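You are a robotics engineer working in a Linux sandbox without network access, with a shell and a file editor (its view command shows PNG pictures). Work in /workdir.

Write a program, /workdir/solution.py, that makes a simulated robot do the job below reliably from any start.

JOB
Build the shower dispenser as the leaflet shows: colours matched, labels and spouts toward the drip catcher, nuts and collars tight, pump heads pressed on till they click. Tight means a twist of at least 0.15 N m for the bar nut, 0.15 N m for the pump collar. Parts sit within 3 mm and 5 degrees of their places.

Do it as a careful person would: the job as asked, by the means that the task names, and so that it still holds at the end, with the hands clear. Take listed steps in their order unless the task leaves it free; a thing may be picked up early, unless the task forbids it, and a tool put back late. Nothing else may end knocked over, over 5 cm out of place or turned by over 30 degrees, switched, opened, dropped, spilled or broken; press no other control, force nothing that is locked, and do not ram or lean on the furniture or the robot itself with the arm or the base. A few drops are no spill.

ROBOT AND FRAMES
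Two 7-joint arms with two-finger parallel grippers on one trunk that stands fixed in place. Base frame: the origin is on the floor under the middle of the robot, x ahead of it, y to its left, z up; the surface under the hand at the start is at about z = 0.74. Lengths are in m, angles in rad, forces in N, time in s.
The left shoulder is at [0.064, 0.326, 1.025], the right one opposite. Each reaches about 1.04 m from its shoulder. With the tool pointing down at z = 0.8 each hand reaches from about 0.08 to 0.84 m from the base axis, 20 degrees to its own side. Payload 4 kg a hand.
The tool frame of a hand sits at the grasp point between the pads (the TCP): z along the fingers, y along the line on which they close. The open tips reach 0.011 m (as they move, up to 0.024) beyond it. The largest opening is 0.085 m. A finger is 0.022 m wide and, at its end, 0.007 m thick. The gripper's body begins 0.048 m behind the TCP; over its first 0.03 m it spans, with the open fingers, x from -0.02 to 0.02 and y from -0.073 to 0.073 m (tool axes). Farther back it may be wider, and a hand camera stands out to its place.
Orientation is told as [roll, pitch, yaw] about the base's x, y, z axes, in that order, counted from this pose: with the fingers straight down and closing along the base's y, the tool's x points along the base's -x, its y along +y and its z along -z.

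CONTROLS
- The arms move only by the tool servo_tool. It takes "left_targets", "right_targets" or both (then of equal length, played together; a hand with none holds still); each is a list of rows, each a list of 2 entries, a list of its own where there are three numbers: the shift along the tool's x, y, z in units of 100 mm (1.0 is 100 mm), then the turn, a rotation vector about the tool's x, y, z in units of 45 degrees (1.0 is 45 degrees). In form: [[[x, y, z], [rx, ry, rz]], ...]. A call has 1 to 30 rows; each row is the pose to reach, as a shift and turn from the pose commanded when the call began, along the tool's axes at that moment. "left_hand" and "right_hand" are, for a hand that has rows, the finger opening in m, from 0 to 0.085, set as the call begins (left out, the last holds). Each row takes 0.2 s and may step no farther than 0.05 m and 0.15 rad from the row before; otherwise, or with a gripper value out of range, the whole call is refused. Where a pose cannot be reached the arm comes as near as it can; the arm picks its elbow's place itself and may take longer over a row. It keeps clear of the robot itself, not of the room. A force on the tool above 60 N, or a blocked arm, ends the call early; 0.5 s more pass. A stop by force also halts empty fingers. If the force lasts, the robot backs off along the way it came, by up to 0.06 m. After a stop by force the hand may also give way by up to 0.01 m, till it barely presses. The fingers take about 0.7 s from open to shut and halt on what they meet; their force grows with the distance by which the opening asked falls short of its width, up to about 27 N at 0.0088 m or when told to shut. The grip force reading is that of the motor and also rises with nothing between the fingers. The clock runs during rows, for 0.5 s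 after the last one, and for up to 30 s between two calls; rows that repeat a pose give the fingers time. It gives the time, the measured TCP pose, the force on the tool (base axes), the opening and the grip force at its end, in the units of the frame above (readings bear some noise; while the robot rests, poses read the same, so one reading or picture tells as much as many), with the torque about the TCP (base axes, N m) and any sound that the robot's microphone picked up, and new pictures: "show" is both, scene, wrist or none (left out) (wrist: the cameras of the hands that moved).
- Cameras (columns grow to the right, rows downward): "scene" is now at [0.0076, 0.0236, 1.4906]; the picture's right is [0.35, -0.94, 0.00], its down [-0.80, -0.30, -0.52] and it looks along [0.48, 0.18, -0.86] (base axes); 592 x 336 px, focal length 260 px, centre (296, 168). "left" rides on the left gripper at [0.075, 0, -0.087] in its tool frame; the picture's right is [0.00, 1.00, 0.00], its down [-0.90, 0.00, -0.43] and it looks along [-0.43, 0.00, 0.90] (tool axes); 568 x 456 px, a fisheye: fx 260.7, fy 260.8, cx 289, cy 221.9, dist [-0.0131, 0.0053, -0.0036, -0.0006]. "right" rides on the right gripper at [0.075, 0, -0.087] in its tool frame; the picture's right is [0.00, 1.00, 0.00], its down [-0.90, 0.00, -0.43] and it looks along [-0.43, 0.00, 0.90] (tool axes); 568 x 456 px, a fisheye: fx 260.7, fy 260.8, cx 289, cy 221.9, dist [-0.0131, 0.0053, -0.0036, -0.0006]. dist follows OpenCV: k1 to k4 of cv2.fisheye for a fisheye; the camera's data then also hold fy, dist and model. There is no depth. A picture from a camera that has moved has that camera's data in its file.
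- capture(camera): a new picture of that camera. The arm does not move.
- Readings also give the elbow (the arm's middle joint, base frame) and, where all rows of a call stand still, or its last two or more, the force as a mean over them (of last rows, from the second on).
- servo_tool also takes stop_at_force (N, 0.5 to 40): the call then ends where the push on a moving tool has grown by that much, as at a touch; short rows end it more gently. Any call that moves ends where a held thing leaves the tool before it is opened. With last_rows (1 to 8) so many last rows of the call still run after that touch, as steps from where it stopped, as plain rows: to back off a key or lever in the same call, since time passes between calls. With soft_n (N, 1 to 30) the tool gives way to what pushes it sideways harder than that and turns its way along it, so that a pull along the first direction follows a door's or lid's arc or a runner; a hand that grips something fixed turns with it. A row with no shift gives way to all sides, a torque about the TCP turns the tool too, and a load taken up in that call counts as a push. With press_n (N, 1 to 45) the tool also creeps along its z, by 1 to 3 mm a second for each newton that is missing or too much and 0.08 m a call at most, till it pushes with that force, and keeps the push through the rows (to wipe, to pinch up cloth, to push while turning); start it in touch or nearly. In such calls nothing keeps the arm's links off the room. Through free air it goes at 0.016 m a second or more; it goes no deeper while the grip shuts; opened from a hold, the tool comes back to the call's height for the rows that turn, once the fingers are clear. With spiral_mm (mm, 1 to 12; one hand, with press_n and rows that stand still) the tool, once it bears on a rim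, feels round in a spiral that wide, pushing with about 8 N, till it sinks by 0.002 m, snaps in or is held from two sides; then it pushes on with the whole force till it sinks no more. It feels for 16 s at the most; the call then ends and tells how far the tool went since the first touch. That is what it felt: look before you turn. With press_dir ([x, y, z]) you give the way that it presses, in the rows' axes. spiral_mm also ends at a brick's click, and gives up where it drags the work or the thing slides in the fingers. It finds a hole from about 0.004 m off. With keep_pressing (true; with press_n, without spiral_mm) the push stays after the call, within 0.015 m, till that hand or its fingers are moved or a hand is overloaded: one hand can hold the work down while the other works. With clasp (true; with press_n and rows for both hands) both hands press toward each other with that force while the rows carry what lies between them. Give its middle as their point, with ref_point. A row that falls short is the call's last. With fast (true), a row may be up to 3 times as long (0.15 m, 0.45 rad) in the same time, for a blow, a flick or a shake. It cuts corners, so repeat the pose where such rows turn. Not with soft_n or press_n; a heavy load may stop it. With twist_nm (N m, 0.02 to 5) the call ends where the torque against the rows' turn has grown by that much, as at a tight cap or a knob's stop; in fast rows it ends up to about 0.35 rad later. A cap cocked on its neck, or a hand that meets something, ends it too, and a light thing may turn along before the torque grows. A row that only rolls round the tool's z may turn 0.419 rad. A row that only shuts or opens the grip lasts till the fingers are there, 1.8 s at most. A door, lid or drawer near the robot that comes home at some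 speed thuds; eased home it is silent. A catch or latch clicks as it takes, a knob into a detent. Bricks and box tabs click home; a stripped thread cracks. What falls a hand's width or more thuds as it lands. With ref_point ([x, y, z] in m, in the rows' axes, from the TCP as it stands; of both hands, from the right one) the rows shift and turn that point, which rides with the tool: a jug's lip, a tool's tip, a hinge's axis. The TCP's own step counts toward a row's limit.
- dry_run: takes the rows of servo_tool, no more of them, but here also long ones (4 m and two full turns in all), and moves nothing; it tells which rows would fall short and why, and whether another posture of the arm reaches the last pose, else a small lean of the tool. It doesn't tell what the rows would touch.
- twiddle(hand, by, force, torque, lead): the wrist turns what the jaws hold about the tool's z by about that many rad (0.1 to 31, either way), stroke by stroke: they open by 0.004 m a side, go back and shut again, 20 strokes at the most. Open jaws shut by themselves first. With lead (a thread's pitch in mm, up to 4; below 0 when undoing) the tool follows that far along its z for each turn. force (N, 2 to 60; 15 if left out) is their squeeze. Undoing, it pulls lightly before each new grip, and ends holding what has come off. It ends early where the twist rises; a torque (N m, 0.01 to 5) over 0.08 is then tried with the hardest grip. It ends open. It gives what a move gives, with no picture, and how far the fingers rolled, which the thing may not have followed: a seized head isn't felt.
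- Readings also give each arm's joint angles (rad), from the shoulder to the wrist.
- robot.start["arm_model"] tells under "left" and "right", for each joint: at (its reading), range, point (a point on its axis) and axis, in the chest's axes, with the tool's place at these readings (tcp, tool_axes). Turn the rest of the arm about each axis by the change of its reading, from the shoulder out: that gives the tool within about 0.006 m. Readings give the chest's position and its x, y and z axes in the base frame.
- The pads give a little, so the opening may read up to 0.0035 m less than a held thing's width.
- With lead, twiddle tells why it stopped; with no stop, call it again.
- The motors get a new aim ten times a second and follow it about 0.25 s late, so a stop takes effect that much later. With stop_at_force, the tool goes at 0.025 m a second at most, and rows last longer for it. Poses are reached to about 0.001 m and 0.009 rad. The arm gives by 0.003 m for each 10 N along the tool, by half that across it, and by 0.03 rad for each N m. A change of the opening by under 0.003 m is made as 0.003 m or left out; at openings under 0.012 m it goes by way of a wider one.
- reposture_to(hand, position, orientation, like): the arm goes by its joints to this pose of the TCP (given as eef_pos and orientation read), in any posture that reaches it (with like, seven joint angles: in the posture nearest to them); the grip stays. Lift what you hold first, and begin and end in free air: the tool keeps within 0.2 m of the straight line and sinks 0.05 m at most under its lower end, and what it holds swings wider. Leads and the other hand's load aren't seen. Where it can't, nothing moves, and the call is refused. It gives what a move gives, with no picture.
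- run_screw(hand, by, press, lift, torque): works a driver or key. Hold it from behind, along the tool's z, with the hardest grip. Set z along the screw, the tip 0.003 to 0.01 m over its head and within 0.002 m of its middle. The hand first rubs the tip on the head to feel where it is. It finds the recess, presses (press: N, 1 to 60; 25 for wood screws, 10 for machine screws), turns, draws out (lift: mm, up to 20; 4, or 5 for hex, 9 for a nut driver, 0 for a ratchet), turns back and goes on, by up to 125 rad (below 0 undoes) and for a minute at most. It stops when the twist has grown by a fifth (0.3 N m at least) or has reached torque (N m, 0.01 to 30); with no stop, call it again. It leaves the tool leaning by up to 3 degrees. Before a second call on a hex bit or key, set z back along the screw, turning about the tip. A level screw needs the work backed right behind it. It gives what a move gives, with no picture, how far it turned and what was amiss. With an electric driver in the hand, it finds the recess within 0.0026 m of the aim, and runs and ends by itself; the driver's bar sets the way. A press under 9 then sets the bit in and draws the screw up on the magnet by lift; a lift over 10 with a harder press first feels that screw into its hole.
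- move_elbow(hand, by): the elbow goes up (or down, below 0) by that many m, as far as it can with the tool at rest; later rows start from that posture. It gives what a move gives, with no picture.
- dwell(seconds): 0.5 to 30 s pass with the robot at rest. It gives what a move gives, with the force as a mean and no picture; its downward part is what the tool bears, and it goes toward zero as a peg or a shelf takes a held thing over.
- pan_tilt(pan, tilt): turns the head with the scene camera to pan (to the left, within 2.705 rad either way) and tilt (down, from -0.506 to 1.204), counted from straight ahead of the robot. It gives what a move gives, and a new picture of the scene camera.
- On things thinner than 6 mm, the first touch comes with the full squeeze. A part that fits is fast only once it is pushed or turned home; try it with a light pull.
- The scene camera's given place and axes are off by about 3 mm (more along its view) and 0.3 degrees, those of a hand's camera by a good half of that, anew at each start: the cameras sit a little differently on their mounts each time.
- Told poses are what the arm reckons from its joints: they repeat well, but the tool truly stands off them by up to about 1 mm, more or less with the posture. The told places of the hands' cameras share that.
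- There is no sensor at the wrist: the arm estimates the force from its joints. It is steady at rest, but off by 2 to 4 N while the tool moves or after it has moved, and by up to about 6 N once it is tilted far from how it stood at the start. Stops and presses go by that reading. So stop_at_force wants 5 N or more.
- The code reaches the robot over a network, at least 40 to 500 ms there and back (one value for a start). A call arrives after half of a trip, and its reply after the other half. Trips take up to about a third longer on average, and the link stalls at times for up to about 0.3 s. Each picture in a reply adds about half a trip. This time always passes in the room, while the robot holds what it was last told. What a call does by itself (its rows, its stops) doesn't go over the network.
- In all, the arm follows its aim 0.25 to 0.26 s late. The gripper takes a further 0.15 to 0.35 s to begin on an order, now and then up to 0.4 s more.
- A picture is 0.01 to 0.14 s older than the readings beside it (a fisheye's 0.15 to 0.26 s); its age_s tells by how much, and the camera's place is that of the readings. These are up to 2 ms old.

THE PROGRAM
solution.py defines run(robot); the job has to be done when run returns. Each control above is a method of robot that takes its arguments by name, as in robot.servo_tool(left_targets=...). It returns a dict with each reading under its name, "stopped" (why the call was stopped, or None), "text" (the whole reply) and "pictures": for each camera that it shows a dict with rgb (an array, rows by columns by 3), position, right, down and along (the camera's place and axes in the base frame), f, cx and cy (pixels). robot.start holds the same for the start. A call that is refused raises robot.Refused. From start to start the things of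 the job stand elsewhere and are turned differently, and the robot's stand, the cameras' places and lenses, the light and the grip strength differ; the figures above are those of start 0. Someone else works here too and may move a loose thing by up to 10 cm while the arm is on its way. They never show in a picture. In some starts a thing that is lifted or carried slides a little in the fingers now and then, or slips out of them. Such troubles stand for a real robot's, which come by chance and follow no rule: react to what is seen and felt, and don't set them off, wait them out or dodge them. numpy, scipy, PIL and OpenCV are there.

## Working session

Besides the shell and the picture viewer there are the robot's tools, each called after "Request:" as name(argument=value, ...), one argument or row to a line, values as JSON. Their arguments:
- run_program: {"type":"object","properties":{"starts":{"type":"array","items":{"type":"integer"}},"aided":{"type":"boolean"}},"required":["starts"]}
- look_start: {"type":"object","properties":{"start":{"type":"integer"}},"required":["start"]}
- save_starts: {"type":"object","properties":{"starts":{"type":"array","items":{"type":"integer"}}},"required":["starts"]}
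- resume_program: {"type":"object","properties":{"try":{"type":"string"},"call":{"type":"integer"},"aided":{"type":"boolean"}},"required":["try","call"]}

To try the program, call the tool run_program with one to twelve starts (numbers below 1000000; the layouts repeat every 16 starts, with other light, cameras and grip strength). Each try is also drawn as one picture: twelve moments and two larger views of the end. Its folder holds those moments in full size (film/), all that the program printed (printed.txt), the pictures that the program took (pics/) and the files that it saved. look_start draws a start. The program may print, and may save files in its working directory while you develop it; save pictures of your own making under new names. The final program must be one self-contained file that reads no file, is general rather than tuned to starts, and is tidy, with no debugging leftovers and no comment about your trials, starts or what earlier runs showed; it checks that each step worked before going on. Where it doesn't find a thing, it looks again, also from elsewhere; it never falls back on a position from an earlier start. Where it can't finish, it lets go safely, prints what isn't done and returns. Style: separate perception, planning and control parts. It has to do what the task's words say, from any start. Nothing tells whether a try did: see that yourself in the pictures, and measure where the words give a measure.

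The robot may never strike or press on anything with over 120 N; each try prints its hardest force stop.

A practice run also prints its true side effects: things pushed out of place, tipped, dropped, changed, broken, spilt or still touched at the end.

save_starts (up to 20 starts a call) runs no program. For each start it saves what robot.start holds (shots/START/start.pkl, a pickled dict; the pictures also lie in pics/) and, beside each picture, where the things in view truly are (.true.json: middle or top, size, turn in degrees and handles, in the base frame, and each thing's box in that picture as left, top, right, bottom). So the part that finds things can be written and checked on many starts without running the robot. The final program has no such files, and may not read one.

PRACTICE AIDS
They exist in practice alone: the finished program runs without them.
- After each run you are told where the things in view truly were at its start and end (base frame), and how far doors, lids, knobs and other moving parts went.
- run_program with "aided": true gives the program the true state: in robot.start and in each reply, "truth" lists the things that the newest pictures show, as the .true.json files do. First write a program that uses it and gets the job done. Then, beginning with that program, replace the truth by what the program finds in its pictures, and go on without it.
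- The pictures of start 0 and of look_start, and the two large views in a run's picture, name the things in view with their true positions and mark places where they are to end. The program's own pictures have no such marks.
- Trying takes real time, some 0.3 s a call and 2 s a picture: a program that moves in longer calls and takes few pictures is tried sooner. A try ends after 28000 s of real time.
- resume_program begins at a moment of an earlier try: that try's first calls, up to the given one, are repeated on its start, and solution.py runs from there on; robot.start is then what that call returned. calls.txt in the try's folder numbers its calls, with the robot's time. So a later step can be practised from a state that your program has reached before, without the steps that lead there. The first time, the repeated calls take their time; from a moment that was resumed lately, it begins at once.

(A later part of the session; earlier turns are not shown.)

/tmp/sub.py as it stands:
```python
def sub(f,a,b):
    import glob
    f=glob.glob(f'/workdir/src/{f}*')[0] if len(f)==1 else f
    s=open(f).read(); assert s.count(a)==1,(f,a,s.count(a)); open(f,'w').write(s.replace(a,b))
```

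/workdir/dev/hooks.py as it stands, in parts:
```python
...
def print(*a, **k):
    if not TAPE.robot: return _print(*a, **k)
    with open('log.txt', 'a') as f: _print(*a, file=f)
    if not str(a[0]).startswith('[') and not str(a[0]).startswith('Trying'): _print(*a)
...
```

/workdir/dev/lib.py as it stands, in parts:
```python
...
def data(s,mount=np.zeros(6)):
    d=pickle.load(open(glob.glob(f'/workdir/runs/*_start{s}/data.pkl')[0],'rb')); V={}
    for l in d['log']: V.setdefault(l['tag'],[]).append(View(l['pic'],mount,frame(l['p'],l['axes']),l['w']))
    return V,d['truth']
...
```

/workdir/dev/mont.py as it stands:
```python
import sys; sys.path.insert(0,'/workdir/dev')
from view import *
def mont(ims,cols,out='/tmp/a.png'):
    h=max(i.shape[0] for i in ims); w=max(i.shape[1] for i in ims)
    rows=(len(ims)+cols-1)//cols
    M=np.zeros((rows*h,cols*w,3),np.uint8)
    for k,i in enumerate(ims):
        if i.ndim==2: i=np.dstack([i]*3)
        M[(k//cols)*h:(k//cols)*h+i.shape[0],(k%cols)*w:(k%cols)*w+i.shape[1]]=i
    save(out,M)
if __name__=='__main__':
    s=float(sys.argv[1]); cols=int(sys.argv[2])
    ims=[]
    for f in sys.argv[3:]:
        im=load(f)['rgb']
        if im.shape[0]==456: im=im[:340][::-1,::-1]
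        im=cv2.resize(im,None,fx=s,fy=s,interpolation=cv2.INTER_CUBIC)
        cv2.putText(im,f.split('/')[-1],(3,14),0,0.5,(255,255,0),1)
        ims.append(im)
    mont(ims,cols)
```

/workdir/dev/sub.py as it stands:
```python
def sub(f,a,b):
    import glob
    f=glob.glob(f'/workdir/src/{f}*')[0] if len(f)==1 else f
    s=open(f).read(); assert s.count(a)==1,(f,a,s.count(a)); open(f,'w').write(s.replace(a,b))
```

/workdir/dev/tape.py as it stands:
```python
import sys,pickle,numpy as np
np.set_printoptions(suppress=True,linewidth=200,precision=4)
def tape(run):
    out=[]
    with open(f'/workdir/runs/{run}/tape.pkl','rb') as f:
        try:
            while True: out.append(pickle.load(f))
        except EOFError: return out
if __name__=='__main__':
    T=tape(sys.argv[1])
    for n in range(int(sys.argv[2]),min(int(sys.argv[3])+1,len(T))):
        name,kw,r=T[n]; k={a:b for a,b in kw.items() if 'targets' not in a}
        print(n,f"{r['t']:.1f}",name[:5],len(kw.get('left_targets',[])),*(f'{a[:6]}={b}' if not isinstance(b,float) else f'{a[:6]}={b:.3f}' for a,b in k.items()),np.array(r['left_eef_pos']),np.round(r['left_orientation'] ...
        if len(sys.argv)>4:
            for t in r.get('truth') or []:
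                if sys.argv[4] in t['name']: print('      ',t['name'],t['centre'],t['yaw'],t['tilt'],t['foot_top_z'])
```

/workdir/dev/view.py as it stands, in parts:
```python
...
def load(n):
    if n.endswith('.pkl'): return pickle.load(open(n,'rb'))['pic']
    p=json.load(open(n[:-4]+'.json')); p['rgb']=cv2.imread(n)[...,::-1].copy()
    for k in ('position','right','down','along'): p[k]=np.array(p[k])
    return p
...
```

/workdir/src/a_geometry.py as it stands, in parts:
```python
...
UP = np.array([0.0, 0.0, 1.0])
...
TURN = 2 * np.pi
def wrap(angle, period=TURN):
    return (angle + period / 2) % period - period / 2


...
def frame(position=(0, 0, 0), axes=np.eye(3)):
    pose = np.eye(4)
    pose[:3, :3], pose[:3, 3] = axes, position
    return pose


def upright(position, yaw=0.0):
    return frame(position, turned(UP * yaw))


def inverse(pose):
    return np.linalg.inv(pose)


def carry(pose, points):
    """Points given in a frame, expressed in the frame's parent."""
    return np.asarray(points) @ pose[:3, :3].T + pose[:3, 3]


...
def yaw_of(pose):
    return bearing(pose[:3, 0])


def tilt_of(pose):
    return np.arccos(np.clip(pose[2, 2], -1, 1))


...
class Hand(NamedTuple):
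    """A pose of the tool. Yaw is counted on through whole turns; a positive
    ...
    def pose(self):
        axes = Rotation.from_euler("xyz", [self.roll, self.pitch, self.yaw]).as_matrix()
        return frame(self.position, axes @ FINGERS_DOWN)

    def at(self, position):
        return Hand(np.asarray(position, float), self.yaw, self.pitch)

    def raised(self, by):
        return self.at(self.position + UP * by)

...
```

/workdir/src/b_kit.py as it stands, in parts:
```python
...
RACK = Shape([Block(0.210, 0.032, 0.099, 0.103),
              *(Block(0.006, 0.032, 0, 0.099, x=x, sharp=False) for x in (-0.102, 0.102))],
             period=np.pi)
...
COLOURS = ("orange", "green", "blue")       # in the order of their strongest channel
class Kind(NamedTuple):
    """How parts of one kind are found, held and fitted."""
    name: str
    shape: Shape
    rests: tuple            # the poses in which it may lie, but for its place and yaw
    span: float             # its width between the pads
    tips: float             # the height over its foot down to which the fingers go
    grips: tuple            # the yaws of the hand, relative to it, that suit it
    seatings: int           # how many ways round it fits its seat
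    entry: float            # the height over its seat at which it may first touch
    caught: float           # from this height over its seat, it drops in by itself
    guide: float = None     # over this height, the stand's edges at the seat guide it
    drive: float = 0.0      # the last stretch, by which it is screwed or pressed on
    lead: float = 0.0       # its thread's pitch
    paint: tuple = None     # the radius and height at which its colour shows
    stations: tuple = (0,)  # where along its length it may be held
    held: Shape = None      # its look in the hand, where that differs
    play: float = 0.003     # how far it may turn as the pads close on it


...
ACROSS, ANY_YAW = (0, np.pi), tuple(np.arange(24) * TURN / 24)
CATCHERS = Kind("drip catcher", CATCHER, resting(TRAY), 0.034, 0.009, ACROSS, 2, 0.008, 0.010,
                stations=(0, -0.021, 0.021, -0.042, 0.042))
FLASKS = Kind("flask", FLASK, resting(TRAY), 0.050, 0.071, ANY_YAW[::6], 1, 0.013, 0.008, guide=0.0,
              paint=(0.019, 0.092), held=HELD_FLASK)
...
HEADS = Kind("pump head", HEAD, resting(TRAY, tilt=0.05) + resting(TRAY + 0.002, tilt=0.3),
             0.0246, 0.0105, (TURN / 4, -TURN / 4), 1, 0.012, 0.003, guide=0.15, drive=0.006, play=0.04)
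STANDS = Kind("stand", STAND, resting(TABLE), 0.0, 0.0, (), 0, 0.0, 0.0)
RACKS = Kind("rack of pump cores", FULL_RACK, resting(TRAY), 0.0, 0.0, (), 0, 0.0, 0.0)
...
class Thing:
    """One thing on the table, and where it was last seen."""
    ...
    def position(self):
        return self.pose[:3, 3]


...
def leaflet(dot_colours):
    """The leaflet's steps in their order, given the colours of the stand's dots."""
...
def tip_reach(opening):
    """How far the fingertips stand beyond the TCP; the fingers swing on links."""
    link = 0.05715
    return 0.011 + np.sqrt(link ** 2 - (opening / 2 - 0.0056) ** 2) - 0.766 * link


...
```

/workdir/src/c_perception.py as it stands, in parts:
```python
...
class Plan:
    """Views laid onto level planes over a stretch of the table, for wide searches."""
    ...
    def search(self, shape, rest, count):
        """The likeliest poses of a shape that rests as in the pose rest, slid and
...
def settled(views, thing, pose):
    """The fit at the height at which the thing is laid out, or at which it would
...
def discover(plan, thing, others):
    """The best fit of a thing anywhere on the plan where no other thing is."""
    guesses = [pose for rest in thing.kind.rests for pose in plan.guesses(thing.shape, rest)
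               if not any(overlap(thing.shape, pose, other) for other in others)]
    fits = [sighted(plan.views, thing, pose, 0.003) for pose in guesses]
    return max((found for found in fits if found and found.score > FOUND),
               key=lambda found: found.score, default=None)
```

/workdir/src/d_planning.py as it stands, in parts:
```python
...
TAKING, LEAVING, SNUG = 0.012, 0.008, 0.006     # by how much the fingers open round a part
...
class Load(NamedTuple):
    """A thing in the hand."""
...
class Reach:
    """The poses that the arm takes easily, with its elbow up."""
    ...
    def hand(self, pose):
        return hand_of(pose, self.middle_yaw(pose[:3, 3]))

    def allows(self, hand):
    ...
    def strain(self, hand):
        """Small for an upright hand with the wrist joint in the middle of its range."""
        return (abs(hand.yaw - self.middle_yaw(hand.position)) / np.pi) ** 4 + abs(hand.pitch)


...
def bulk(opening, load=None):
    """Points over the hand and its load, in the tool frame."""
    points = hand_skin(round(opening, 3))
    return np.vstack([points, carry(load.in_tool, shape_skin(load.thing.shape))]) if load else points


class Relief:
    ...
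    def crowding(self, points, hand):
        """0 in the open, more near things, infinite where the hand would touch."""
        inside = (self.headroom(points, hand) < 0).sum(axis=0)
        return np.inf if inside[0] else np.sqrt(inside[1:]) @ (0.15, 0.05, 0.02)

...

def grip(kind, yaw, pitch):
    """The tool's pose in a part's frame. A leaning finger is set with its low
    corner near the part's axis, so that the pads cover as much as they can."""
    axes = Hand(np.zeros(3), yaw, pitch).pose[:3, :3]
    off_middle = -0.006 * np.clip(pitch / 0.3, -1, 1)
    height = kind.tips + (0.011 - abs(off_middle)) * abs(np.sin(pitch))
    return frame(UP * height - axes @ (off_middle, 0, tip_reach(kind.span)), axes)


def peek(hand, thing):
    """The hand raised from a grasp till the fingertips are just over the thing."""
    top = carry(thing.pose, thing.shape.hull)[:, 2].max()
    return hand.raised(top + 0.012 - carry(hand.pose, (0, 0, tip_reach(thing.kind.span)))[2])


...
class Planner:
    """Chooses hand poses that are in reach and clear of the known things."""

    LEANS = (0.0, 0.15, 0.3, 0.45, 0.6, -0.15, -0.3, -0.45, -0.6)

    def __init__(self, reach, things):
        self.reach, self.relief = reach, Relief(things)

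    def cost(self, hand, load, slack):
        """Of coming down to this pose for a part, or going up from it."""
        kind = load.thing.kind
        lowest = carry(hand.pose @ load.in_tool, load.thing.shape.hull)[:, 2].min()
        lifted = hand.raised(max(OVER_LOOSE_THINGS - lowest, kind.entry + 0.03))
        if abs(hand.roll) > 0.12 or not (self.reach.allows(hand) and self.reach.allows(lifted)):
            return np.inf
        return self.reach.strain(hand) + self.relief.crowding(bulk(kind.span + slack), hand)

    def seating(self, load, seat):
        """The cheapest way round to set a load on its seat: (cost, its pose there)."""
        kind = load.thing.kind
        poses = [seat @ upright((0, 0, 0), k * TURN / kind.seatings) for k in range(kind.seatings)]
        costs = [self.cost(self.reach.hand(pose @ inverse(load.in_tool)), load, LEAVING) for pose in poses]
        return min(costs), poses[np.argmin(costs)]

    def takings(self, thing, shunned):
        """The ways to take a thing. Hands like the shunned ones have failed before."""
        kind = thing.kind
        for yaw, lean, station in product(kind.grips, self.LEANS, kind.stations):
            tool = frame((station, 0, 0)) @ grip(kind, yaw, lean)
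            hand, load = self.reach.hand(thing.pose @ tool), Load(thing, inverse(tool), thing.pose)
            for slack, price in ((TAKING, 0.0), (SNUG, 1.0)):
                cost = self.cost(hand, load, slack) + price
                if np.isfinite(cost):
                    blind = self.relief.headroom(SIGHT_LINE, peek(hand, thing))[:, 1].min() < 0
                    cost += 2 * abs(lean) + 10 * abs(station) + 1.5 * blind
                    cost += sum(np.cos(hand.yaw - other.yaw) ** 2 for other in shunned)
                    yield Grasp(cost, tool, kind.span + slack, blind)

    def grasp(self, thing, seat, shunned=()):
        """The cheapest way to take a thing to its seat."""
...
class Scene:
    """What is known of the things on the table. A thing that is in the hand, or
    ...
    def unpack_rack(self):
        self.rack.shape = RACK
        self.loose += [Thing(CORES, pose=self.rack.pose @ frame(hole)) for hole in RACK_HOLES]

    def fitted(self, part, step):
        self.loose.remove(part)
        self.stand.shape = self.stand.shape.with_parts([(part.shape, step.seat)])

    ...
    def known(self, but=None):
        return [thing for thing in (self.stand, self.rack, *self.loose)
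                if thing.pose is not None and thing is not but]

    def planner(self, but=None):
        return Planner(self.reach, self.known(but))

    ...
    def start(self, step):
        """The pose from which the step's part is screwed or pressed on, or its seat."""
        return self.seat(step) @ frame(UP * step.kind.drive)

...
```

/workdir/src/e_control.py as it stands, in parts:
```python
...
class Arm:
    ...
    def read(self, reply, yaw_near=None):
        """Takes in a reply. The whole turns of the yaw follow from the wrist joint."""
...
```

```bash
cd /workdir; cat > /tmp/t7.py <<'E'
from lib import *
CAL=pickle.load(open('dev/cal.pkl','rb'))
for s in map(int,sys.argv[1:]):
    V,T=data(s,CAL[s-16][0]); P=Plan(V['survey'],(0.15,-0.45),(0.80,0.9))
    R=Reach(np.array([.06,.33,1.025])); S=Scene(R); sc=[]
    for t in [S.stand,S.rack,*S.loose]:
        f=discover(P,t,S.known()); sc.append(f.score if f else 0)
        t.pose=settled(V['survey'],t,f.pose)
        if t.kind is FLASKS: t.pose=upright(t.position,wrap(yaw_of(t.pose),np.pi/2)-np.pi/2)
    S.unpack_rack(); out=[]; t0=time.time()
    for step in leaflet(COLOURS):
        g,t=min(((S.planner(t).grasp(t,S.start(step)),t) for t in S.loose if t.kind is step.kind and t.colour==step.colour),key=lambda o:o[0].cost)
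        if g.tool is None: out.append(f'{step} NONE')
        else:
            h=R.hand(t.pose@g.tool)
            out.append(f"{step.kind.name.split()[-1][:3]}{'' if abs(t.position[2]-step.kind.rests[0][2,3])<1e-4 else '!'} {g.cost:.1f}"+('B' if g.blind else '')+('S' if g.opening<t.kind.span+.01 else '')+(f' p{h.pitch:.2f}' if abs(h.pitch)>.1 else ''))
        S.fitted(t,step)
    print(s,f'{time.time()-t0:.0f}s min score {min(sc):.2f}','|'.join(out),flush=True)
E
ls -d runs/*_start1[6-9] runs/*_start2[0-9] runs/*_start3[01] 2>/dev/null | tr '\n' ' '; (dev/py /tmp/t7.py 16 17 18 19 20 21 > /tmp/o1 2>&1 &  dev/py /tmp/t7.py 22 23 24 25 26 27 > /tmp/o2 2>&1; wait); cat /tmp/o1 /tmp/o2
```

```text
runs/016_start16 runs/016_start17 runs/016_start18 runs/016_start19 runs/016_start20 runs/016_start21 runs/016_start22 runs/016_start23 runs/016_start24 runs/016_start25 runs/016_start26 runs/016_start27 16 21s min score 0.63 cat 1.4|fla 0.1|fla 0.1|fla 0.2|bar 0.2|nut 0.1|nut 0.1|rin 0.2|rin 0.2|rin 0.2|cor 0.0|cor 0.0|cor 0.6 p0.15|col 0.2|col 0.2|col 0.2|hea 0.4|hea 0.4|hea! 0.5 p-0.11
17 19s min score 0.62 cat 1.3|fla 0.2|fla 0.3|fla 0.2|bar 0.2|nut 0.0|nut 0.0|rin 0.2|rin 0.2|rin 0.2|cor 0.0|cor 0.0|cor 0.0|col 0.2|col 0.2|col 0.2|hea 0.1|hea! 0.1|hea! 0.1 p0.10
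18 17s min score 0.66 cat 1.4|fla 0.1|fla 0.1|fla 0.2|bar 0.2|nut 0.7 p0.15|nut 1.3 p0.30|rin 0.2|rin 0.2|rin 0.2|cor 1.2 p0.30|cor 1.8 p0.45|cor 2.4 p0.60|col 0.2|col 0.2|col 0.2|hea 0.6 p0.15|hea 0.8 p0.20|pump head NONE
19 12s min score 0.61 cat 0.8|fla 0.2|fla 0.2|fla 0.2|bar 0.2|nut 0.1|nut 0.1|rin 0.2|rin 0.2|rin 0.2|cor 0.0|cor 0.6 p0.15|cor 1.2 p0.30|col 0.2|col 0.2|col 0.2|hea 0.4|hea! 0.6 p-0.12|pump head NONE
20 13s min score 0.66 cat 1.4|fla 0.1|fla 0.1|fla 0.2|bar 0.2|nut 0.1|nut 0.1|rin 0.2|rin 0.2|rin 0.2|cor 0.0|cor 0.0|cor 0.6 p0.15|col 0.2|col 0.2|col 0.2|hea 0.0|hea! 0.1 p0.10|hea 0.6 p0.14
21 10s min score 0.58 cat 1.4|fla 0.1|fla 0.0|fla 0.0|bar 0.2|nut 0.1|nut 0.7 p0.15|rin 0.2|rin 0.2|rin 0.2|cor 0.6 p0.15|cor 1.2 p0.30|cor 1.8 p0.45|col 0.2|col! 0.2|col 0.2|hea 0.0|hea 0.0|hea 1.2 p0.33
22 16s min score 0.66 cat 1.4|fla 0.1|fla 0.2|fla 0.1|bar 0.2|nut 0.0|nut 0.1|rin 0.2|rin 0.2|rin 0.2|cor 0.0|cor 0.6 p0.15|cor 1.2 p0.30|col 0.2|col 0.2|col 0.2|hea 0.8 p0.16|hea 1.0|hea! 0.9
23 17s min score 0.65 cat 1.4|fla 0.1|fla 0.1|fla 0.1|bar 0.2|nut 0.1|nut 0.1|rin 0.2|rin 0.2|rin 0.2|cor 0.0|cor 0.0|cor 0.0|col 0.2|col 0.2|col 0.2|hea 0.0|hea! 0.1|hea! 0.5 p0.24
24 21s min score 0.64 cat 1.3|fla 0.0|fla 0.0|fla 0.0|bar 0.2|nut 0.1|nut 0.1|rin 0.2|rin 0.2|rin 0.2|cor 0.0|cor 0.6 p0.15|cor 1.2 p0.30|col 0.2|col 0.2|col 0.2|hea! 0.1|hea! 0.1|hea 0.6 p0.10
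25 13s min score 0.67 cat 1.4|fla 0.0|fla 0.0|fla 0.0|bar 0.2|nut 0.1|nut 0.1|rin 0.2|rin 0.2|rin 0.2|cor 0.0|cor 0.0|cor 0.6 p0.15|col 0.2|col 0.2|col 0.2|hea 0.1|hea 0.1|hea! 0.1
26 12s min score 0.65 cat 1.4|fla 0.1|fla 0.2|fla 0.2|bar 0.2|nut 0.1|nut 0.1|rin 0.2|rin 0.2|rin 0.2|cor 0.0|cor 0.6 p0.15|cor 1.2 p0.30|col 0.2|col 0.2|col 0.2|hea 0.1|hea 0.2 p-0.11|hea 0.4
27 12s min score 0.66 cat 1.2|fla 0.1|fla 0.2|fla 0.1|bar 0.2|nut 0.1|nut 0.1|rin 0.2|rin 0.2|rin 0.2|cor 0.6 p0.15|cor 1.2 p0.30|cor 1.2 p0.30|col 0.2|col 0.2|col 0.2|hea 0.2|hea! 0.3 p0.16|hea! 0.5
```

```bash
cd /workdir; cat > /tmp/t21.py <<'E'
from lib import *
CAL=pickle.load(open('dev/cal.pkl','rb'))
for s in (18,19):
    V,T=data(s,CAL[s-16][0]); P=Plan(V['survey'],(0.15,-0.45),(0.80,0.9))
    R=Reach(np.array([.06,.33,1.025])); S=Scene(R)
    for t in [S.stand,S.rack,*S.loose]: t.pose=settled(V['survey'],t,discover(P,t,S.known()).pose)
    S.unpack_rack()
    print('stand',S.stand.position,np.degrees(yaw_of(S.stand.pose)),'rack',S.rack.position)
    for t in S.loose:
        if t.kind is HEADS:
            print(t.position,np.degrees(yaw_of(t.pose)).round(),np.degrees(tilt_of(t.pose)).round())
            pl=Planner(R,[S.stand,Thing(RACKS,pose=S.rack.pose,shape=RACK)])
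            if tilt_of(t.pose)<.2: continue
            for yaw,lean in product(HEADS.grips,pl.LEANS):
                tool=grip(HEADS,yaw,lean); h=R.hand(t.pose@tool); L=Load(t,inverse(tool),t.pose)
                ln=lambda h: np.linalg.norm(h.position-.31*h.pose[:3,2]-R.shoulder)
                print(f'   {yaw:.1f} {lean:.2f} pitch {h.pitch:.2f} len {ln(h):.3f} {ln(h.raised(.146)):.3f} cost {pl.cost(h,L,TAKING):.1f}',[round(pl.seating(L,S.start(st))[0],1) for st in leaflet(COLOURS)[-3:]])
    print([(t['name'],t['centre']) for t in T if 'head' in t['name']])
E
dev/py /tmp/t21.py; python3 - <<'E'
import pickle
for s in range(16):
    d=pickle.load(open(f'/workdir/shots/{s}/start.pkl','rb'))
    print(s,d['chest position'],[round(x,3) for x in d['arm_model']['left']['point'][0]],d['right_eef_pos'],d['right_joint angles'])
E
```

```text
stand [0.5311 0.1005 0.74  ] -100.93796354937743 rack [ 0.5931 -0.1992  0.744 ]
[ 0.5289 -0.2021  0.744 ] -90.0 3.0
[ 0.5237 -0.2475  0.746 ] -29.0 16.0
   1.6 0.00 pitch -0.27 len 0.782 0.805 cost inf [np.float64(0.8), np.float64(0.7), np.float64(0.6)]
   1.6 0.15 pitch -0.12 len 0.762 0.788 cost inf [np.float64(1.0), np.float64(0.9), np.float64(0.7)]
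   1.6 0.30 pitch 0.03 len 0.744 0.771 cost inf [np.float64(1.1), np.float64(1.0), np.float64(0.9)]
   1.6 0.45 pitch 0.18 len 0.726 0.753 cost inf [inf, inf, inf]
   1.6 0.60 pitch 0.33 len 0.711 0.737 cost inf [inf, inf, inf]
   1.6 -0.15 pitch -0.42 len 0.803 0.823 cost inf [np.float64(1.0), np.float64(0.9), np.float64(0.7)]
   1.6 -0.30 pitch -0.57 len 0.825 0.841 cost inf [np.float64(1.1), np.float64(1.0), np.float64(0.9)]
   1.6 -0.45 pitch -0.72 len 0.848 0.859 cost inf [np.float64(1.3), np.float64(1.2), np.float64(1.0)]
   1.6 -0.60 pitch -0.87 len 0.871 0.875 cost inf [np.float64(1.4), np.float64(1.3), np.float64(1.2)]
   -1.6 0.00 pitch 0.27 len 0.782 0.805 cost inf [np.float64(0.0), np.float64(0.0), np.float64(0.0)]
   -1.6 0.15 pitch 0.42 len 0.803 0.823 cost inf [np.float64(0.2), np.float64(0.2), np.float64(0.2)]
   -1.6 0.30 pitch 0.57 len 0.825 0.841 cost inf [np.float64(0.3), np.float64(0.3), np.float64(0.3)]
   -1.6 0.45 pitch 0.72 len 0.848 0.859 cost inf [np.float64(0.5), np.float64(0.5), np.float64(0.5)]
   -1.6 0.60 pitch 0.87 len 0.871 0.875 cost inf [np.float64(0.6), np.float64(0.6), np.float64(0.6)]
   -1.6 -0.15 pitch 0.12 len 0.762 0.788 cost inf [np.float64(0.2), np.float64(0.2), np.float64(0.2)]
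   -1.6 -0.30 pitch -0.03 len 0.744 0.771 cost inf [np.float64(0.3), np.float64(0.3), np.float64(0.3)]
   -1.6 -0.45 pitch -0.18 len 0.726 0.753 cost inf [inf, inf, inf]
   -1.6 -0.60 pitch -0.33 len 0.711 0.737 cost inf [inf, inf, inf]
[ 0.5283 -0.137   0.744 ] -89.0 0.0
[('pump head', [0.51, -0.138, 0.755])]
stand [0.4296 0.2308 0.74  ] 44.19335437022707 rack [ 0.5541 -0.0853  0.744 ]
[ 0.4886 -0.0222  0.744 ] -88.0 1.0
[ 0.4813 -0.0738  0.746 ] -14.0 17.0
   1.6 0.00 pitch -0.30 len 0.642 0.670 cost inf [np.float64(0.0), np.float64(0.0), np.float64(0.0)]
   1.6 0.15 pitch -0.15 len 0.617 0.648 cost inf [np.float64(0.2), np.float64(0.2), np.float64(0.2)]
   1.6 0.30 pitch -0.00 len 0.593 0.626 cost inf [np.float64(0.3), np.float64(0.3), np.float64(0.3)]
   1.6 0.45 pitch 0.15 len 0.569 0.603 cost inf [inf, np.float64(0.5), np.float64(0.5)]
   1.6 0.60 pitch 0.30 len 0.549 0.582 cost inf [inf, np.float64(0.6), np.float64(0.6)]
   1.6 -0.15 pitch -0.45 len 0.669 0.692 cost inf [np.float64(0.2), np.float64(0.2), np.float64(0.2)]
   1.6 -0.30 pitch -0.60 len 0.695 0.713 cost inf [np.float64(0.3), np.float64(0.3), np.float64(0.3)]
   1.6 -0.45 pitch -0.75 len 0.723 0.734 cost inf [np.float64(0.5), np.float64(0.5), np.float64(0.5)]
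   1.6 -0.60 pitch -0.90 len 0.750 0.754 cost inf [np.float64(0.6), np.float64(0.6), np.float64(0.6)]
   -1.6 0.00 pitch 0.30 len 0.642 0.670 cost inf [np.float64(0.6), np.float64(0.5), np.float64(0.4)]
   -1.6 0.15 pitch 0.45 len 0.669 0.692 cost inf [np.float64(0.8), np.float64(0.6), np.float64(0.5)]
   -1.6 0.30 pitch 0.60 len 0.695 0.713 cost inf [np.float64(0.9), np.float64(0.8), np.float64(0.7)]
   -1.6 0.45 pitch 0.75 len 0.723 0.734 cost inf [np.float64(1.1), np.float64(0.9), np.float64(0.8)]
   -1.6 0.60 pitch 0.90 len 0.750 0.754 cost inf [np.float64(1.2), np.float64(1.1), np.float64(1.0)]
   -1.6 -0.15 pitch 0.15 len 0.617 0.648 cost inf [np.float64(0.8), np.float64(0.6), np.float64(0.5)]
   -1.6 -0.30 pitch 0.00 len 0.593 0.626 cost inf [np.float64(0.9), np.float64(0.8), np.float64(0.7)]
   -1.6 -0.45 pitch -0.15 len 0.569 0.603 cost inf [inf, np.float64(0.9), np.float64(0.8)]
   -1.6 -0.60 pitch -0.30 len 0.549 0.582 cost inf [inf, np.float64(1.1), np.float64(1.0)]
[ 0.4912 -0.1537  0.7502] -90.0 7.0
[('pump head', [0.469, -0.024, 0.755])]
0 [0.0001, -0.0, 1.0249] [0.06, 0.33, -0.128] [0.4513, -0.0874, 1.092] [0.328, 0.379, -0.351, 1.264, 0.127, 1.518, 2.482]
1 [-0.0001, 0.0001, 1.0248] [0.06, 0.33, -0.128] [0.4507, -0.092, 1.1178] [0.323, 0.372, -0.354, 1.192, 0.127, 1.599, 2.491]
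2 [-0.0, -0.0, 1.0249] [0.06, 0.33, -0.128] [0.4393, -0.32, 1.1224] [-0.876, 0.456, -1.426, 1.417, 0.452, 1.646, 2.646]
3 [-0.0, -0.0001, 1.0247] [0.06, 0.33, -0.128] [0.5008, -0.2102, 1.0392] [-0.36, 0.571, -1.072, 1.405, 0.497, 1.456, 2.442]
4 [0.0, 0.0001, 1.0247] [0.06, 0.33, -0.128] [0.4884, -0.2401, 1.0436] [-0.428, 0.489, -1.005, 1.461, 0.414, 1.415, 2.553]
5 [0.0, -0.0, 1.0247] [0.06, 0.33, -0.128] [0.4561, -0.2949, 1.0676] [-0.773, 0.567, -1.435, 1.52, 0.56, 1.541, 2.485]
6 [-0.0, -0.0, 1.0249] [0.06, 0.33, -0.128] [0.5021, -0.2086, 1.0504] [-0.311, 0.529, -0.976, 1.372, 0.435, 1.464, 2.498]
7 [-0.0001, 0.0001, 1.0248] [0.06, 0.33, -0.128] [0.5378, -0.0776, 1.0249] [0.215, 0.634, -0.538, 1.121, 0.309, 1.464, 2.443]
8 [0.0001, -0.0, 1.0247] [0.06, 0.33, -0.128] [0.3961, -0.2338, 1.1009] [-0.766, 0.478, -1.597, 1.564, 0.478, 1.59, 2.316]
9 [0.0, 0.0001, 1.0248] [0.06, 0.33, -0.128] [0.4393, -0.1343, 1.0828] [0.077, 0.33, -0.569, 1.398, 0.175, 1.468, 2.499]
10 [-0.0, -0.0001, 1.0249] [0.06, 0.33, -0.128] [0.5002, -0.2138, 1.0396] [-0.257, 0.478, -0.819, 1.412, 0.347, 1.4, 2.578]
11 [0.0, 0.0001, 1.0248] [0.06, 0.33, -0.128] [0.429, -0.1651, 1.0941] [-0.141, 0.302, -0.771, 1.435, 0.209, 1.489, 2.519]
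12 [0.0001, -0.0, 1.0249] [0.06, 0.33, -0.128] [0.4102, -0.2085, 1.1013] [-0.578, 0.358, -1.281, 1.506, 0.344, 1.531, 2.442]
13 [0.0001, -0.0001, 1.0248] [0.06, 0.33, -0.128] [0.425, -0.1762, 1.1196] [-0.045, 0.241, -0.585, 1.388, 0.131, 1.552, 2.611]
14 [0.0, 0.0, 1.0247] [0.06, 0.33, -0.128] [0.4429, -0.1235, 1.061] [0.052, 0.37, -0.644, 1.431, 0.223, 1.414, 2.443]
15 [0.0001, -0.0001, 1.0246] [0.06, 0.33, -0.128] [0.4921, -0.2318, 1.0466] [-0.407, 0.506, -1.018, 1.435, 0.429, 1.435, 2.529]
```

```bash
cd /workdir; cat > /tmp/e3.py <<'E'
from sub import sub
sub('a','''        return Hand(np.asarray(position, float), self.yaw, self.pitch)''','''        return self._replace(position=np.asarray(position, float))''')
sub('b','''    play: float = 0.003 ''','''    dip: float = 0.0        # how much lower than that a leaning finger's corner may go
    play: float = 0.003 ''')
s=open('/workdir/src/b_kit.py').read()
line=[l for l in s.split('\n') if l.startswith('    dip: float')][0]+'\n'
s=s.replace(line,'').replace('    held: Shape = None', line.replace('than that','than its tip')+'    held: Shape = None')
open('/workdir/src/b_kit.py','w').write(s)
sub('b','''             0.0246, 0.0105, (TURN / 4, -TURN / 4), 1, 0.012, 0.003, guide=0.15, drive=0.006, play=0.04)''',
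'''             0.0246, 0.0105, BESIDE_SPOUT, 1, 0.012, 0.003, guide=0.15, drive=0.006, dip=0.0075, play=0.04)''')
sub('b','''CATCHERS = Kind(''','''BESIDE_SPOUT = tuple(side * TURN / 4 + skew for side in (1, -1) for skew in (0, 0.6, -0.6))
CATCHERS = Kind(''')
s=open('/workdir/src/d_planning.py').read()
a=s.index('def grip(kind'); b=s.index('def peek(')
s=s[:a]+'''def askew(kind, yaw):
    return kind is HEADS and abs(np.cos(yaw)) > 0.1


def grip(kind, yaw, pitch):
    """The tool's pose in a part's frame. A leaning finger is set with its low
    corner near the part's axis, so that the pads cover as much as they can; on a
    head that is taken askew, the fingers keep off the spout."""
    axes = Hand(np.zeros(3), yaw, pitch).pose[:3, :3]
    off_middle = -0.006 * np.clip(pitch / 0.3, -1, 1)
    if askew(kind, yaw):
        off_middle = 0.0065 * np.sign(np.sin(yaw))
    low_corner = 0.011 * abs(np.sin(pitch)) + off_middle * np.sin(pitch)
    height = kind.tips + max(low_corner - kind.dip, 0)
    return frame(UP * height - axes @ (off_middle, 0, tip_reach(kind.span)), axes)


'''+s[b:]
open('/workdir/src/d_planning.py','w').write(s)
sub('d','''(0.0, 0.15, 0.3, 0.45, 0.6, -0.15, -0.3, -0.45, -0.6)''','''(0.0, 0.15, 0.3, 0.45, 0.6, 0.75, -0.15, -0.3, -0.45, -0.6, -0.75)''')
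sub('d','''        if abs(hand.roll) > 0.12 or not (self.reach.allows(hand) and self.reach.allows(lifted)):
            return np.inf
        return self.reach.strain(hand) + self.relief.crowding(bulk(kind.span + slack), hand)''',
'''        points = bulk(kind.span + slack)
        if not (self.reach.allows(hand) and self.reach.allows(lifted)):
            return np.inf
        if carry(hand.pose, points)[:, 2].min() < lowest:
            return np.inf
        return self.reach.strain(hand) + self.relief.crowding(points, hand)''')
sub('d','''** 4 + abs(hand.pitch)''','''** 4 + np.hypot(hand.pitch, hand.roll)''')
sub('d','''10 * abs(station) + 1.5 * blind''','''10 * abs(station) + 1.5 * blind + askew(kind, yaw)''')
E
dev/py /tmp/e3.py; sed -i "s/+('B' if g.blind else '')/+('B' if g.blind else '')+('A' if t.kind is HEADS and abs(g.tool[1,1])>.1 else '')/" /tmp/t7.py; (dev/py /tmp/t7.py 18 22 26 > /tmp/o1 2>&1 &  dev/py /tmp/t7.py 19 23 21 > /tmp/o2 2>&1; wait); cat /tmp/o1 /tmp/o2
```

```text
18 17s min score 0.66 cat 1.4|fla 0.1|fla 0.1|fla 0.2|bar 0.2|nut 0.7 p0.15|nut 1.3 p0.30|rin 0.2|rin 0.2|rin 0.2|cor 1.2 p0.30|cor 1.8 p0.45|cor 2.4 p0.60|col 0.2|col 0.2|col 0.2|hea 0.6 p0.15|hea 0.8 p0.20|hea! 3.8A p0.22
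22 18s min score 0.66 cat 1.4|fla 0.1|fla 0.2|fla 0.1|bar 0.2|nut 0.0|nut 0.1|rin 0.2|rin 0.2|rin 0.2|cor 0.0|cor 0.6 p0.15|cor 1.2 p0.30|col 0.2|col 0.2|col 0.2|hea 0.8 p0.16|hea 1.0|hea! 0.9
26 22s min score 0.65 cat 1.4|fla 0.1|fla 0.2|fla 0.2|bar 0.2|nut 0.1|nut 0.1|rin 0.2|rin 0.2|rin 0.2|cor 0.0|cor 0.6 p0.15|cor 1.2 p0.30|col 0.2|col 0.2|col 0.2|hea 0.1|hea 0.2 p-0.11|hea 0.4
19 19s min score 0.61 cat 0.8|fla 0.2|fla 0.2|fla 0.2|bar 0.2|nut 0.1|nut 0.1|rin 0.2|rin 0.2|rin 0.2|cor 0.0|cor 0.6 p0.15|cor 1.2 p0.30|col 0.2|col 0.2|col 0.2|hea 0.4|hea! 0.6 p-0.12|hea! 1.9A p-0.10
23 18s min score 0.65 cat 1.4|fla 0.1|fla 0.1|fla 0.1|bar 0.2|nut 0.1|nut 0.1|rin 0.2|rin 0.2|rin 0.2|cor 0.0|cor 0.0|cor 0.0|col 0.2|col 0.2|col 0.2|hea 0.0|hea! 0.1|hea! 0.5 p0.24
21 17s min score 0.58 cat 1.4|fla 0.1|fla 0.0|fla 0.0|bar 0.2|nut 0.1|nut 0.7 p0.15|rin 0.2|rin 0.2|rin 0.2|cor 0.6 p0.15|cor 1.2 p0.30|cor 1.8 p0.45|col 0.2|col! 0.2|col 0.2|hea 0.0|hea 0.0|hea 1.2 p0.33
```

```bash
cd /workdir; dev/build; cat > dev/sum.py <<'E'
# short summary of runs: dev/py dev/sum.py PREFIX
import sys,glob,re
for d in sorted(glob.glob(f'/workdir/runs/{sys.argv[1]}*')):
    print('==',d.split('/')[-1]); step=''; shown=None
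    for l in open(d+'/log.txt'):
        l=l.rstrip()
        if 'STEP' in l: step=l; continue
        odd=not l.startswith('[') or re.search(r'not sighted|found|measured None|sits False|left the tool|thud|END|~spiral|grasp cost|fell short|force on the tool (above|was)|blocked',l)
        m=re.search(r'in hand ([\d.]+) seen [\d.]+ foot \[(.*?)\]',l)
        if m and (float(m[1])<.5 or max(abs(float(x)) for x in m[2].split())>2.2): odd=True
        m=re.search(r'measured .* score ([\d.]+)',l)
        if m and float(m[1])<.53: odd=True
        if 'screwed' in l and not re.search(r'\((3[6-9]|1[89]|20)\.\d*, True',l): odd=True
        if odd:
            if shown!=step: print(' ',step); shown=step
            print('   ',re.sub(' +',' ',l)[:170])
E
```

```text
(no output)
```

Request:
run_program(
  starts=[50,51,48,49],
  aided=true,
)

```text
start 50: the program ran to its end; ended at 213 s after 71 calls; force stops 0; side effects: none; picture: runs/023_start50/film.png
truly, at the start (base frame, m): dispenser stand middle [0.507, 0.106, 0.804], turned -101.0 degrees; drip catcher middle [0.465, 0.42, 0.753], turned -90.0 degrees; locking bar middle [0.39, 0.42, 0.76], turned -90.0 degrees; shampoo flask middle [0.555, 0.335, 0.808], turned -90.0 degrees; marker ring middle [0.377, -0.17, 0.748], turned -90.0 degrees; pump core middle [0.595, -0.13, 0.812], turned -90.0 degrees; conditioner flask middle [0.555, 0.505, 0.808], turned -90.0 degrees; marker ring middle [0.377, -0.235, 0.748], turned -90.0 degrees; pump core middle [0.595, -0.2, 0.812], turned -90.0 degrees; shower gel flask middle [0.555, 0.42, 0.808], turned -90.0 degrees; marker ring middle [0.377, -0.105, 0.748], turned -90.0 degrees; pump core middle [0.595, -0.27, 0.812], turned -90.0 degrees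; bar nut middle [0.377, -0.298, 0.75], turned -90.0 degrees; bar nut middle [0.442, -0.298, 0.75], turned -90.0 degrees; pump collar middle [0.442, -0.105, 0.753], turned -90.0 degrees; pump head middle [0.51, -0.138, 0.755], turned -90.0 degrees
truly, at the end (base frame, m): dispenser stand middle [0.507, 0.106, 0.804], turned -101.0 degrees; drip catcher middle [0.503, 0.4, 0.753], turned -90.0 degrees; locking bar middle [0.39, 0.42, 0.76], turned -90.0 degrees; shampoo flask middle [0.555, 0.335, 0.808], turned -90.0 degrees; marker ring middle [0.377, -0.17, 0.748], turned -90.0 degrees; pump core middle [0.595, -0.13, 0.812], turned -90.0 degrees; conditioner flask middle [0.555, 0.505, 0.808], turned -90.0 degrees; marker ring middle [0.377, -0.235, 0.748], turned -90.0 degrees; pump core middle [0.595, -0.2, 0.812], turned -90.0 degrees; shower gel flask middle [0.555, 0.42, 0.808], turned -90.0 degrees; marker ring middle [0.377, -0.105, 0.748], turned -90.0 degrees; pump core middle [0.595, -0.27, 0.812], turned -90.0 degrees; bar nut middle [0.377, -0.298, 0.75], turned -90.0 degrees; bar nut middle [0.442, -0.298, 0.75], turned -90.0 degrees; pump collar middle [0.442, -0.105, 0.753], turned -90.0 degrees; pump head middle [0.51, -0.138, 0.755], turned -90.0 degrees
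Stopped: there is no room to grasp the drip catcher. Not done: drip catcher, orange flask, green flask, blue flask, bar, nut, nut, orange ring, green ring, blue ring, pump core, pump core, pump core, collar, collar, collar, pump head, pump head, pump head.

start 51: the program ran to its end; ended at 1842 s after 476 calls; force stops 0; side effects: none; picture: runs/023_start51/film.png
truly, at the start (base frame, m): dispenser stand middle [0.449, 0.211, 0.804], turned 44.0 degrees; drip catcher middle [0.407, 0.554, 0.753], turned 92.0 degrees; locking bar middle [0.34, 0.52, 0.76], turned -90.0 degrees; shampoo flask middle [0.505, 0.435, 0.808], turned -90.0 degrees; marker ring middle [0.336, -0.056, 0.748], turned -90.0 degrees; pump core middle [0.554, -0.016, 0.812], turned -90.0 degrees; conditioner flask middle [0.505, 0.605, 0.808], turned -90.0 degrees; marker ring middle [0.336, -0.121, 0.748], turned -90.0 degrees; pump core middle [0.554, -0.086, 0.812], turned -90.0 degrees; shower gel flask middle [0.505, 0.52, 0.808], turned -90.0 degrees; marker ring middle [0.336, 0.009, 0.748], turned -90.0 degrees; pump core middle [0.554, -0.156, 0.812], turned -90.0 degrees; bar nut middle [0.336, -0.184, 0.75], turned -90.0 degrees; bar nut middle [0.401, -0.184, 0.75], turned -90.0 degrees; pump collar middle [0.401, 0.009, 0.753], turned -90.0 degrees; pump head middle [0.469, -0.024, 0.755], turned -90.0 degrees
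truly, at the end (base frame, m): dispenser stand middle [0.449, 0.211, 0.804], turned 44.0 degrees; drip catcher middle [0.474, 0.184, 0.761], turned 43.0 degrees; locking bar middle [0.431, 0.231, 0.853], turned -137.0 degrees; shampoo flask middle [0.379, 0.18, 0.816], turned 44.0 degrees; marker ring middle [0.379, 0.18, 0.861], turned -32.0 degrees; pump core middle [0.38, 0.18, 0.844], turned -91.0 degrees; conditioner flask middle [0.431, 0.23, 0.816], turned 44.0 degrees; marker ring middle [0.431, 0.231, 0.861], turned -77.0 degrees; pump core middle [0.431, 0.23, 0.844], turned -61.0 degrees; shower gel flask middle [0.483, 0.28, 0.816], turned 44.0 degrees; marker ring middle [0.483, 0.28, 0.861], turned -36.0 degrees; pump core middle [0.483, 0.28, 0.844], turned -46.0 degrees; bar nut middle [0.342, 0.146, 0.863], turned -37.0 degrees; bar nut middle [0.519, 0.315, 0.863], turned -9.0 degrees; pump collar middle [0.379, 0.18, 0.876], turned -65.0 degrees; pump head middle [0.393, 0.166, 0.909], turned 44.0 degrees

start 48: the program ran to its end; ended at 1787 s after 508 calls; force stops 0; side effects: none; picture: runs/023_start48/film.png
truly, at the start (base frame, m): dispenser stand middle [0.419, 0.263, 0.804], turned 69.0 degrees; drip catcher middle [0.416, 0.569, 0.753], turned -90.0 degrees; locking bar middle [0.341, 0.569, 0.76], turned -90.0 degrees; shampoo flask middle [0.506, 0.484, 0.808], turned -90.0 degrees; marker ring middle [0.327, -0.02, 0.748], turned -90.0 degrees; pump core middle [0.545, 0.02, 0.812], turned -90.0 degrees; conditioner flask middle [0.506, 0.654, 0.808], turned -90.0 degrees; marker ring middle [0.327, -0.085, 0.748], turned -90.0 degrees; pump core middle [0.545, -0.05, 0.812], turned -90.0 degrees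; shower gel flask middle [0.506, 0.569, 0.808], turned -90.0 degrees; marker ring middle [0.327, 0.045, 0.748], turned -90.0 degrees; pump core middle [0.545, -0.12, 0.812], turned -90.0 degrees; bar nut middle [0.327, -0.148, 0.75], turned -90.0 degrees; bar nut middle [0.392, -0.148, 0.75], turned -90.0 degrees; pump collar middle [0.392, 0.045, 0.753], turned -90.0 degrees; pump head middle [0.46, 0.012, 0.755], turned -90.0 degrees
truly, at the end (base frame, m): dispenser stand middle [0.419, 0.263, 0.804], turned 69.0 degrees; drip catcher middle [0.452, 0.249, 0.761], turned -111.0 degrees; locking bar middle [0.394, 0.272, 0.853], turned -111.0 degrees; shampoo flask middle [0.369, 0.205, 0.816], turned 69.0 degrees; marker ring middle [0.368, 0.205, 0.861], turned -111.0 degrees; pump core middle [0.394, 0.272, 0.844], turned -66.0 degrees; conditioner flask middle [0.395, 0.273, 0.816], turned 69.0 degrees; marker ring middle [0.394, 0.273, 0.861], turned -51.0 degrees; pump core middle [0.369, 0.205, 0.844], turned 10.0 degrees; shower gel flask middle [0.421, 0.34, 0.816], turned 69.0 degrees; bar nut middle [0.35, 0.159, 0.863], turned -9.0 degrees; bar nut middle [0.438, 0.386, 0.863], turned 3.0 degrees; pump collar middle [0.369, 0.205, 0.876], turned -109.0 degrees; pump head middle [0.438, 0.333, 0.909], turned 69.0 degrees; pump collar middle [0.395, 0.273, 0.876], turned -97.0 degrees; pump head middle [0.413, 0.265, 0.909], turned 69.0 degrees

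start 49: the program ran to its end; ended at 1896 s after 492 calls; force stops 0; side effects: none; picture: runs/023_start49/film.png
truly, at the start (base frame, m): dispenser stand middle [0.45, 0.269, 0.804], turned -23.0 degrees; drip catcher middle [0.419, 0.621, 0.753], turned -88.0 degrees; locking bar middle [0.344, 0.619, 0.76], turned -88.0 degrees; shampoo flask middle [0.512, 0.54, 0.808], turned -88.0 degrees; marker ring middle [0.327, 0.03, 0.748], turned -90.0 degrees; pump core middle [0.545, 0.07, 0.812], turned -90.0 degrees; conditioner flask middle [0.506, 0.709, 0.808], turned -88.0 degrees; marker ring middle [0.327, -0.035, 0.748], turned -90.0 degrees; pump core middle [0.545, 0.0, 0.812], turned -90.0 degrees; shower gel flask middle [0.509, 0.625, 0.808], turned -88.0 degrees; marker ring middle [0.327, 0.095, 0.748], turned -90.0 degrees; pump core middle [0.545, -0.07, 0.812], turned -90.0 degrees; bar nut middle [0.327, -0.098, 0.75], turned -90.0 degrees; bar nut middle [0.392, -0.098, 0.75], turned -90.0 degrees; pump collar middle [0.392, 0.095, 0.753], turned -90.0 degrees; pump head middle [0.46, 0.062, 0.755], turned -90.0 degrees
truly, at the end (base frame, m): dispenser stand middle [0.45, 0.269, 0.804], turned -23.0 degrees; drip catcher middle [0.435, 0.236, 0.761], turned 157.0 degrees; locking bar middle [0.461, 0.294, 0.853], turned 156.0 degrees; shampoo flask middle [0.395, 0.322, 0.816], turned -23.0 degrees; marker ring middle [0.395, 0.323, 0.861], turned 36.0 degrees; pump core middle [0.395, 0.322, 0.844], turned -68.0 degrees; conditioner flask middle [0.461, 0.294, 0.816], turned -22.0 degrees; marker ring middle [0.461, 0.293, 0.861], turned -83.0 degrees; pump core middle [0.461, 0.294, 0.844], turned -69.0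 degrees; shower gel flask middle [0.527, 0.265, 0.816], turned -23.0 degrees; marker ring middle [0.528, 0.264, 0.861], turned -52.0 degrees; pump core middle [0.527, 0.265, 0.844], turned -52.0 degrees; bar nut middle [0.349, 0.342, 0.863], turned -75.0 degrees; bar nut middle [0.573, 0.246, 0.863], turned -90.0 degrees; pump collar middle [0.527, 0.265, 0.876], turned -89.0 degrees; pump head middle [0.453, 0.276, 0.909], turned -23.0 degrees
```

```bash
cd /workdir; dev/py dev/sum.py 023 | cut -c1-150 | grep -v "^$" | head -120
```

```text
== 023_start48
  [24 78s] STEP drip catcher 0 cpu 30
    [41 143s] ~spiral [-0.0034, -0.0002, -0.0058]
  [216 889s] STEP pump core -0.072 cpu 67
    [218 898s] not sighted pump core 0.45 0.70
    Trying again: the pump core isn't where it was.
  [255 984s] STEP pump core 0.072 cpu 81
    [276 1031s] sits False [-0.7 0. 4. ] [ 0. 0. -0.1]
    Trying again: the pump core doesn't sit right.
  [276 1031s] STEP pump core 0.072 cpu 84
    [294 1068s] sits False [0.1 0.6 3.2] [0. 0. 0.]
    Trying again: the pump core doesn't sit right.
  [344 1263s] STEP collar 0.0 cpu 100
    [378 1422s] measured [-0.8 -0.1 0.1] [0. 0. 0.] score 0.49 seen 0.84
  [378 1422s] STEP collar 0.072 cpu 108
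    [400 1470s] measured [ 0. -0.5 0.3] [ 0. 0. -0.] score 0.50 seen 0.84
  [475 1715s] STEP pump head 0.072 cpu 120
    [508 1787s] END cpu 125
== 023_start49
  [86 273s] STEP blue flask 0.072 cpu 35
    [100 316s] in hand 0.65 seen 0.72 foot [-0.7 -0.9 6.2] [ 0.1 -0.8 -0. ]
  [106 327s] STEP bar 0 cpu 38
    [114 349s] ~ servo_tool None stopped in row 4 (left hand): the held thing left the tool; the commanded pose is now the measured one
    Trying again: the bar slipped out of the fingers.
  [114 349s] STEP bar 0 cpu 39
    [118 355s] not sighted bar 0.12 0.92
    [121 362s] not sighted bar 0.03 0.92
    [121 362s] found bar [0.3487 0.6198 0.7549] 92 0 0.92
    [135 413s] ~spiral [0.0026, -0.0012, -0.0001]
  [140 424s] STEP nut -0.122 cpu 46
    [154 466s] ~spiral [-0.0002, 0.0001, -0.0003]
  [255 1041s] STEP pump core 0.0 cpu 73
    [265 1066s] in hand 0.86 seen 0.49 foot [ 1.3 -1.7 -3.9] [ 0.2 -0.9 0. ]
    [270 1097s] ~spiral [-0.0015, -0.0007, -0.0005]
    [274 1104s] sits False [-1.1 -0.8 2.9] [ 0. 0. -0.1]
    Trying again: the pump core doesn't sit right.
  [274 1104s] STEP pump core 0.0 cpu 78
    [287 1128s] in hand 0.83 seen 0.49 foot [ 0.1 -1.3 -2.8] [ 0.1 -1.2 0. ]
    [292 1158s] ~spiral [0.0014, 0.0013, -0.0006]
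  [296 1166s] STEP pump core 0.072 cpu 81
    [308 1192s] in hand 0.80 seen 0.52 foot [ 1.2 -1.2 3. ] [ 0.1 -0.6 0. ]
  [315 1212s] STEP collar -0.072 cpu 84
    [332 1275s] ~spiral [-0.005, 0.0004, 0.0]
  [347 1391s] STEP collar 0.0 cpu 94
    [360 1425s] in hand 0.44 seen 0.83 foot [ 0.7 -0.9 -0.2] [0. 0. 0.]
    [365 1437s] measured [1.5 0.3 0.6] [0. 0. 0.] score 0.48 seen 0.84
  [374 1543s] STEP collar 0.072 cpu 99
    [387 1575s] in hand 0.42 seen 0.83 foot [ 0.2 -1. -0.3] [ 0. -0. -0.]
    [392 1587s] measured [0.8 0.7 1.7] [ 0. 0. -0.] score 0.50 seen 0.84
  [463 1832s] STEP pump head 0.072 cpu 113
    [492 1896s] END cpu 117
== 023_start50
  [24 82s] STEP drip catcher 0 cpu 30
    [29 120s] not sighted drip catcher 0.36 0.76
    Trying again: the drip catcher isn't where it was.
  [29 120s] STEP drip catcher 0 cpu 31
    [31 126s] not sighted drip catcher 0.38 1.00
    [34 132s] not sighted drip catcher 0.30 1.00
    [34 132s] found drip catcher [0.5032 0.3995 0.7423] 90 0 0.93
    Trying again: there is no room to grasp the drip catcher.
  [38 141s] STEP drip catcher 0 cpu 34
    Trying again: there is no room to grasp the drip catcher.
  [42 150s] STEP drip catcher 0 cpu 35
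    Trying again: there is no room to grasp the drip catcher.
  [46 158s] STEP drip catcher 0 cpu 36
    Trying again: there is no room to grasp the drip catcher.
  [50 167s] STEP drip catcher 0 cpu 37
    Trying again: there is no room to grasp the drip catcher.
  [54 176s] STEP drip catcher 0 cpu 39
    Trying again: there is no room to grasp the drip catcher.
  [58 185s] STEP drip catcher 0 cpu 40
    Trying again: there is no room to grasp the drip catcher.
  [62 194s] STEP drip catcher 0 cpu 42
    Trying again: there is no room to grasp the drip catcher.
  [66 203s] STEP drip catcher 0 cpu 43
    Stopped: there is no room to grasp the drip catcher. Not done: drip catcher, orange flask, green flask, blue flask, bar, nut, nut, orange ring, gr
    [71 213s] END cpu 45
== 023_start51
  [24 86s] STEP drip catcher 0 cpu 28
    [41 156s] ~spiral [-0.0021, -0.0003, -0.0043]
  [221 965s] STEP pump core -0.072 cpu 63
    [223 974s] not sighted pump core 0.42 0.71
    Trying again: the pump core isn't where it was.
  [223 974s] STEP pump core -0.072 cpu 67
    [225 982s] not sighted pump core 0.44 0.70
    Trying again: the pump core isn't where it was.
  [263 1078s] STEP pump core 0.072 cpu 81
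    [278 1113s] in hand 0.48 seen 0.42 foot [-0. -0.1 -0.3] [0. 0.1 0. ]
  [315 1293s] STEP collar 0.0 cpu 94
    [345 1453s] measured [-0.6 0.7 -0.2] [0. 0. 0.] score 0.51 seen 0.84
  [442 1762s] STEP pump head 0.072 cpu 113
    [476 1842s] END cpu 117
```

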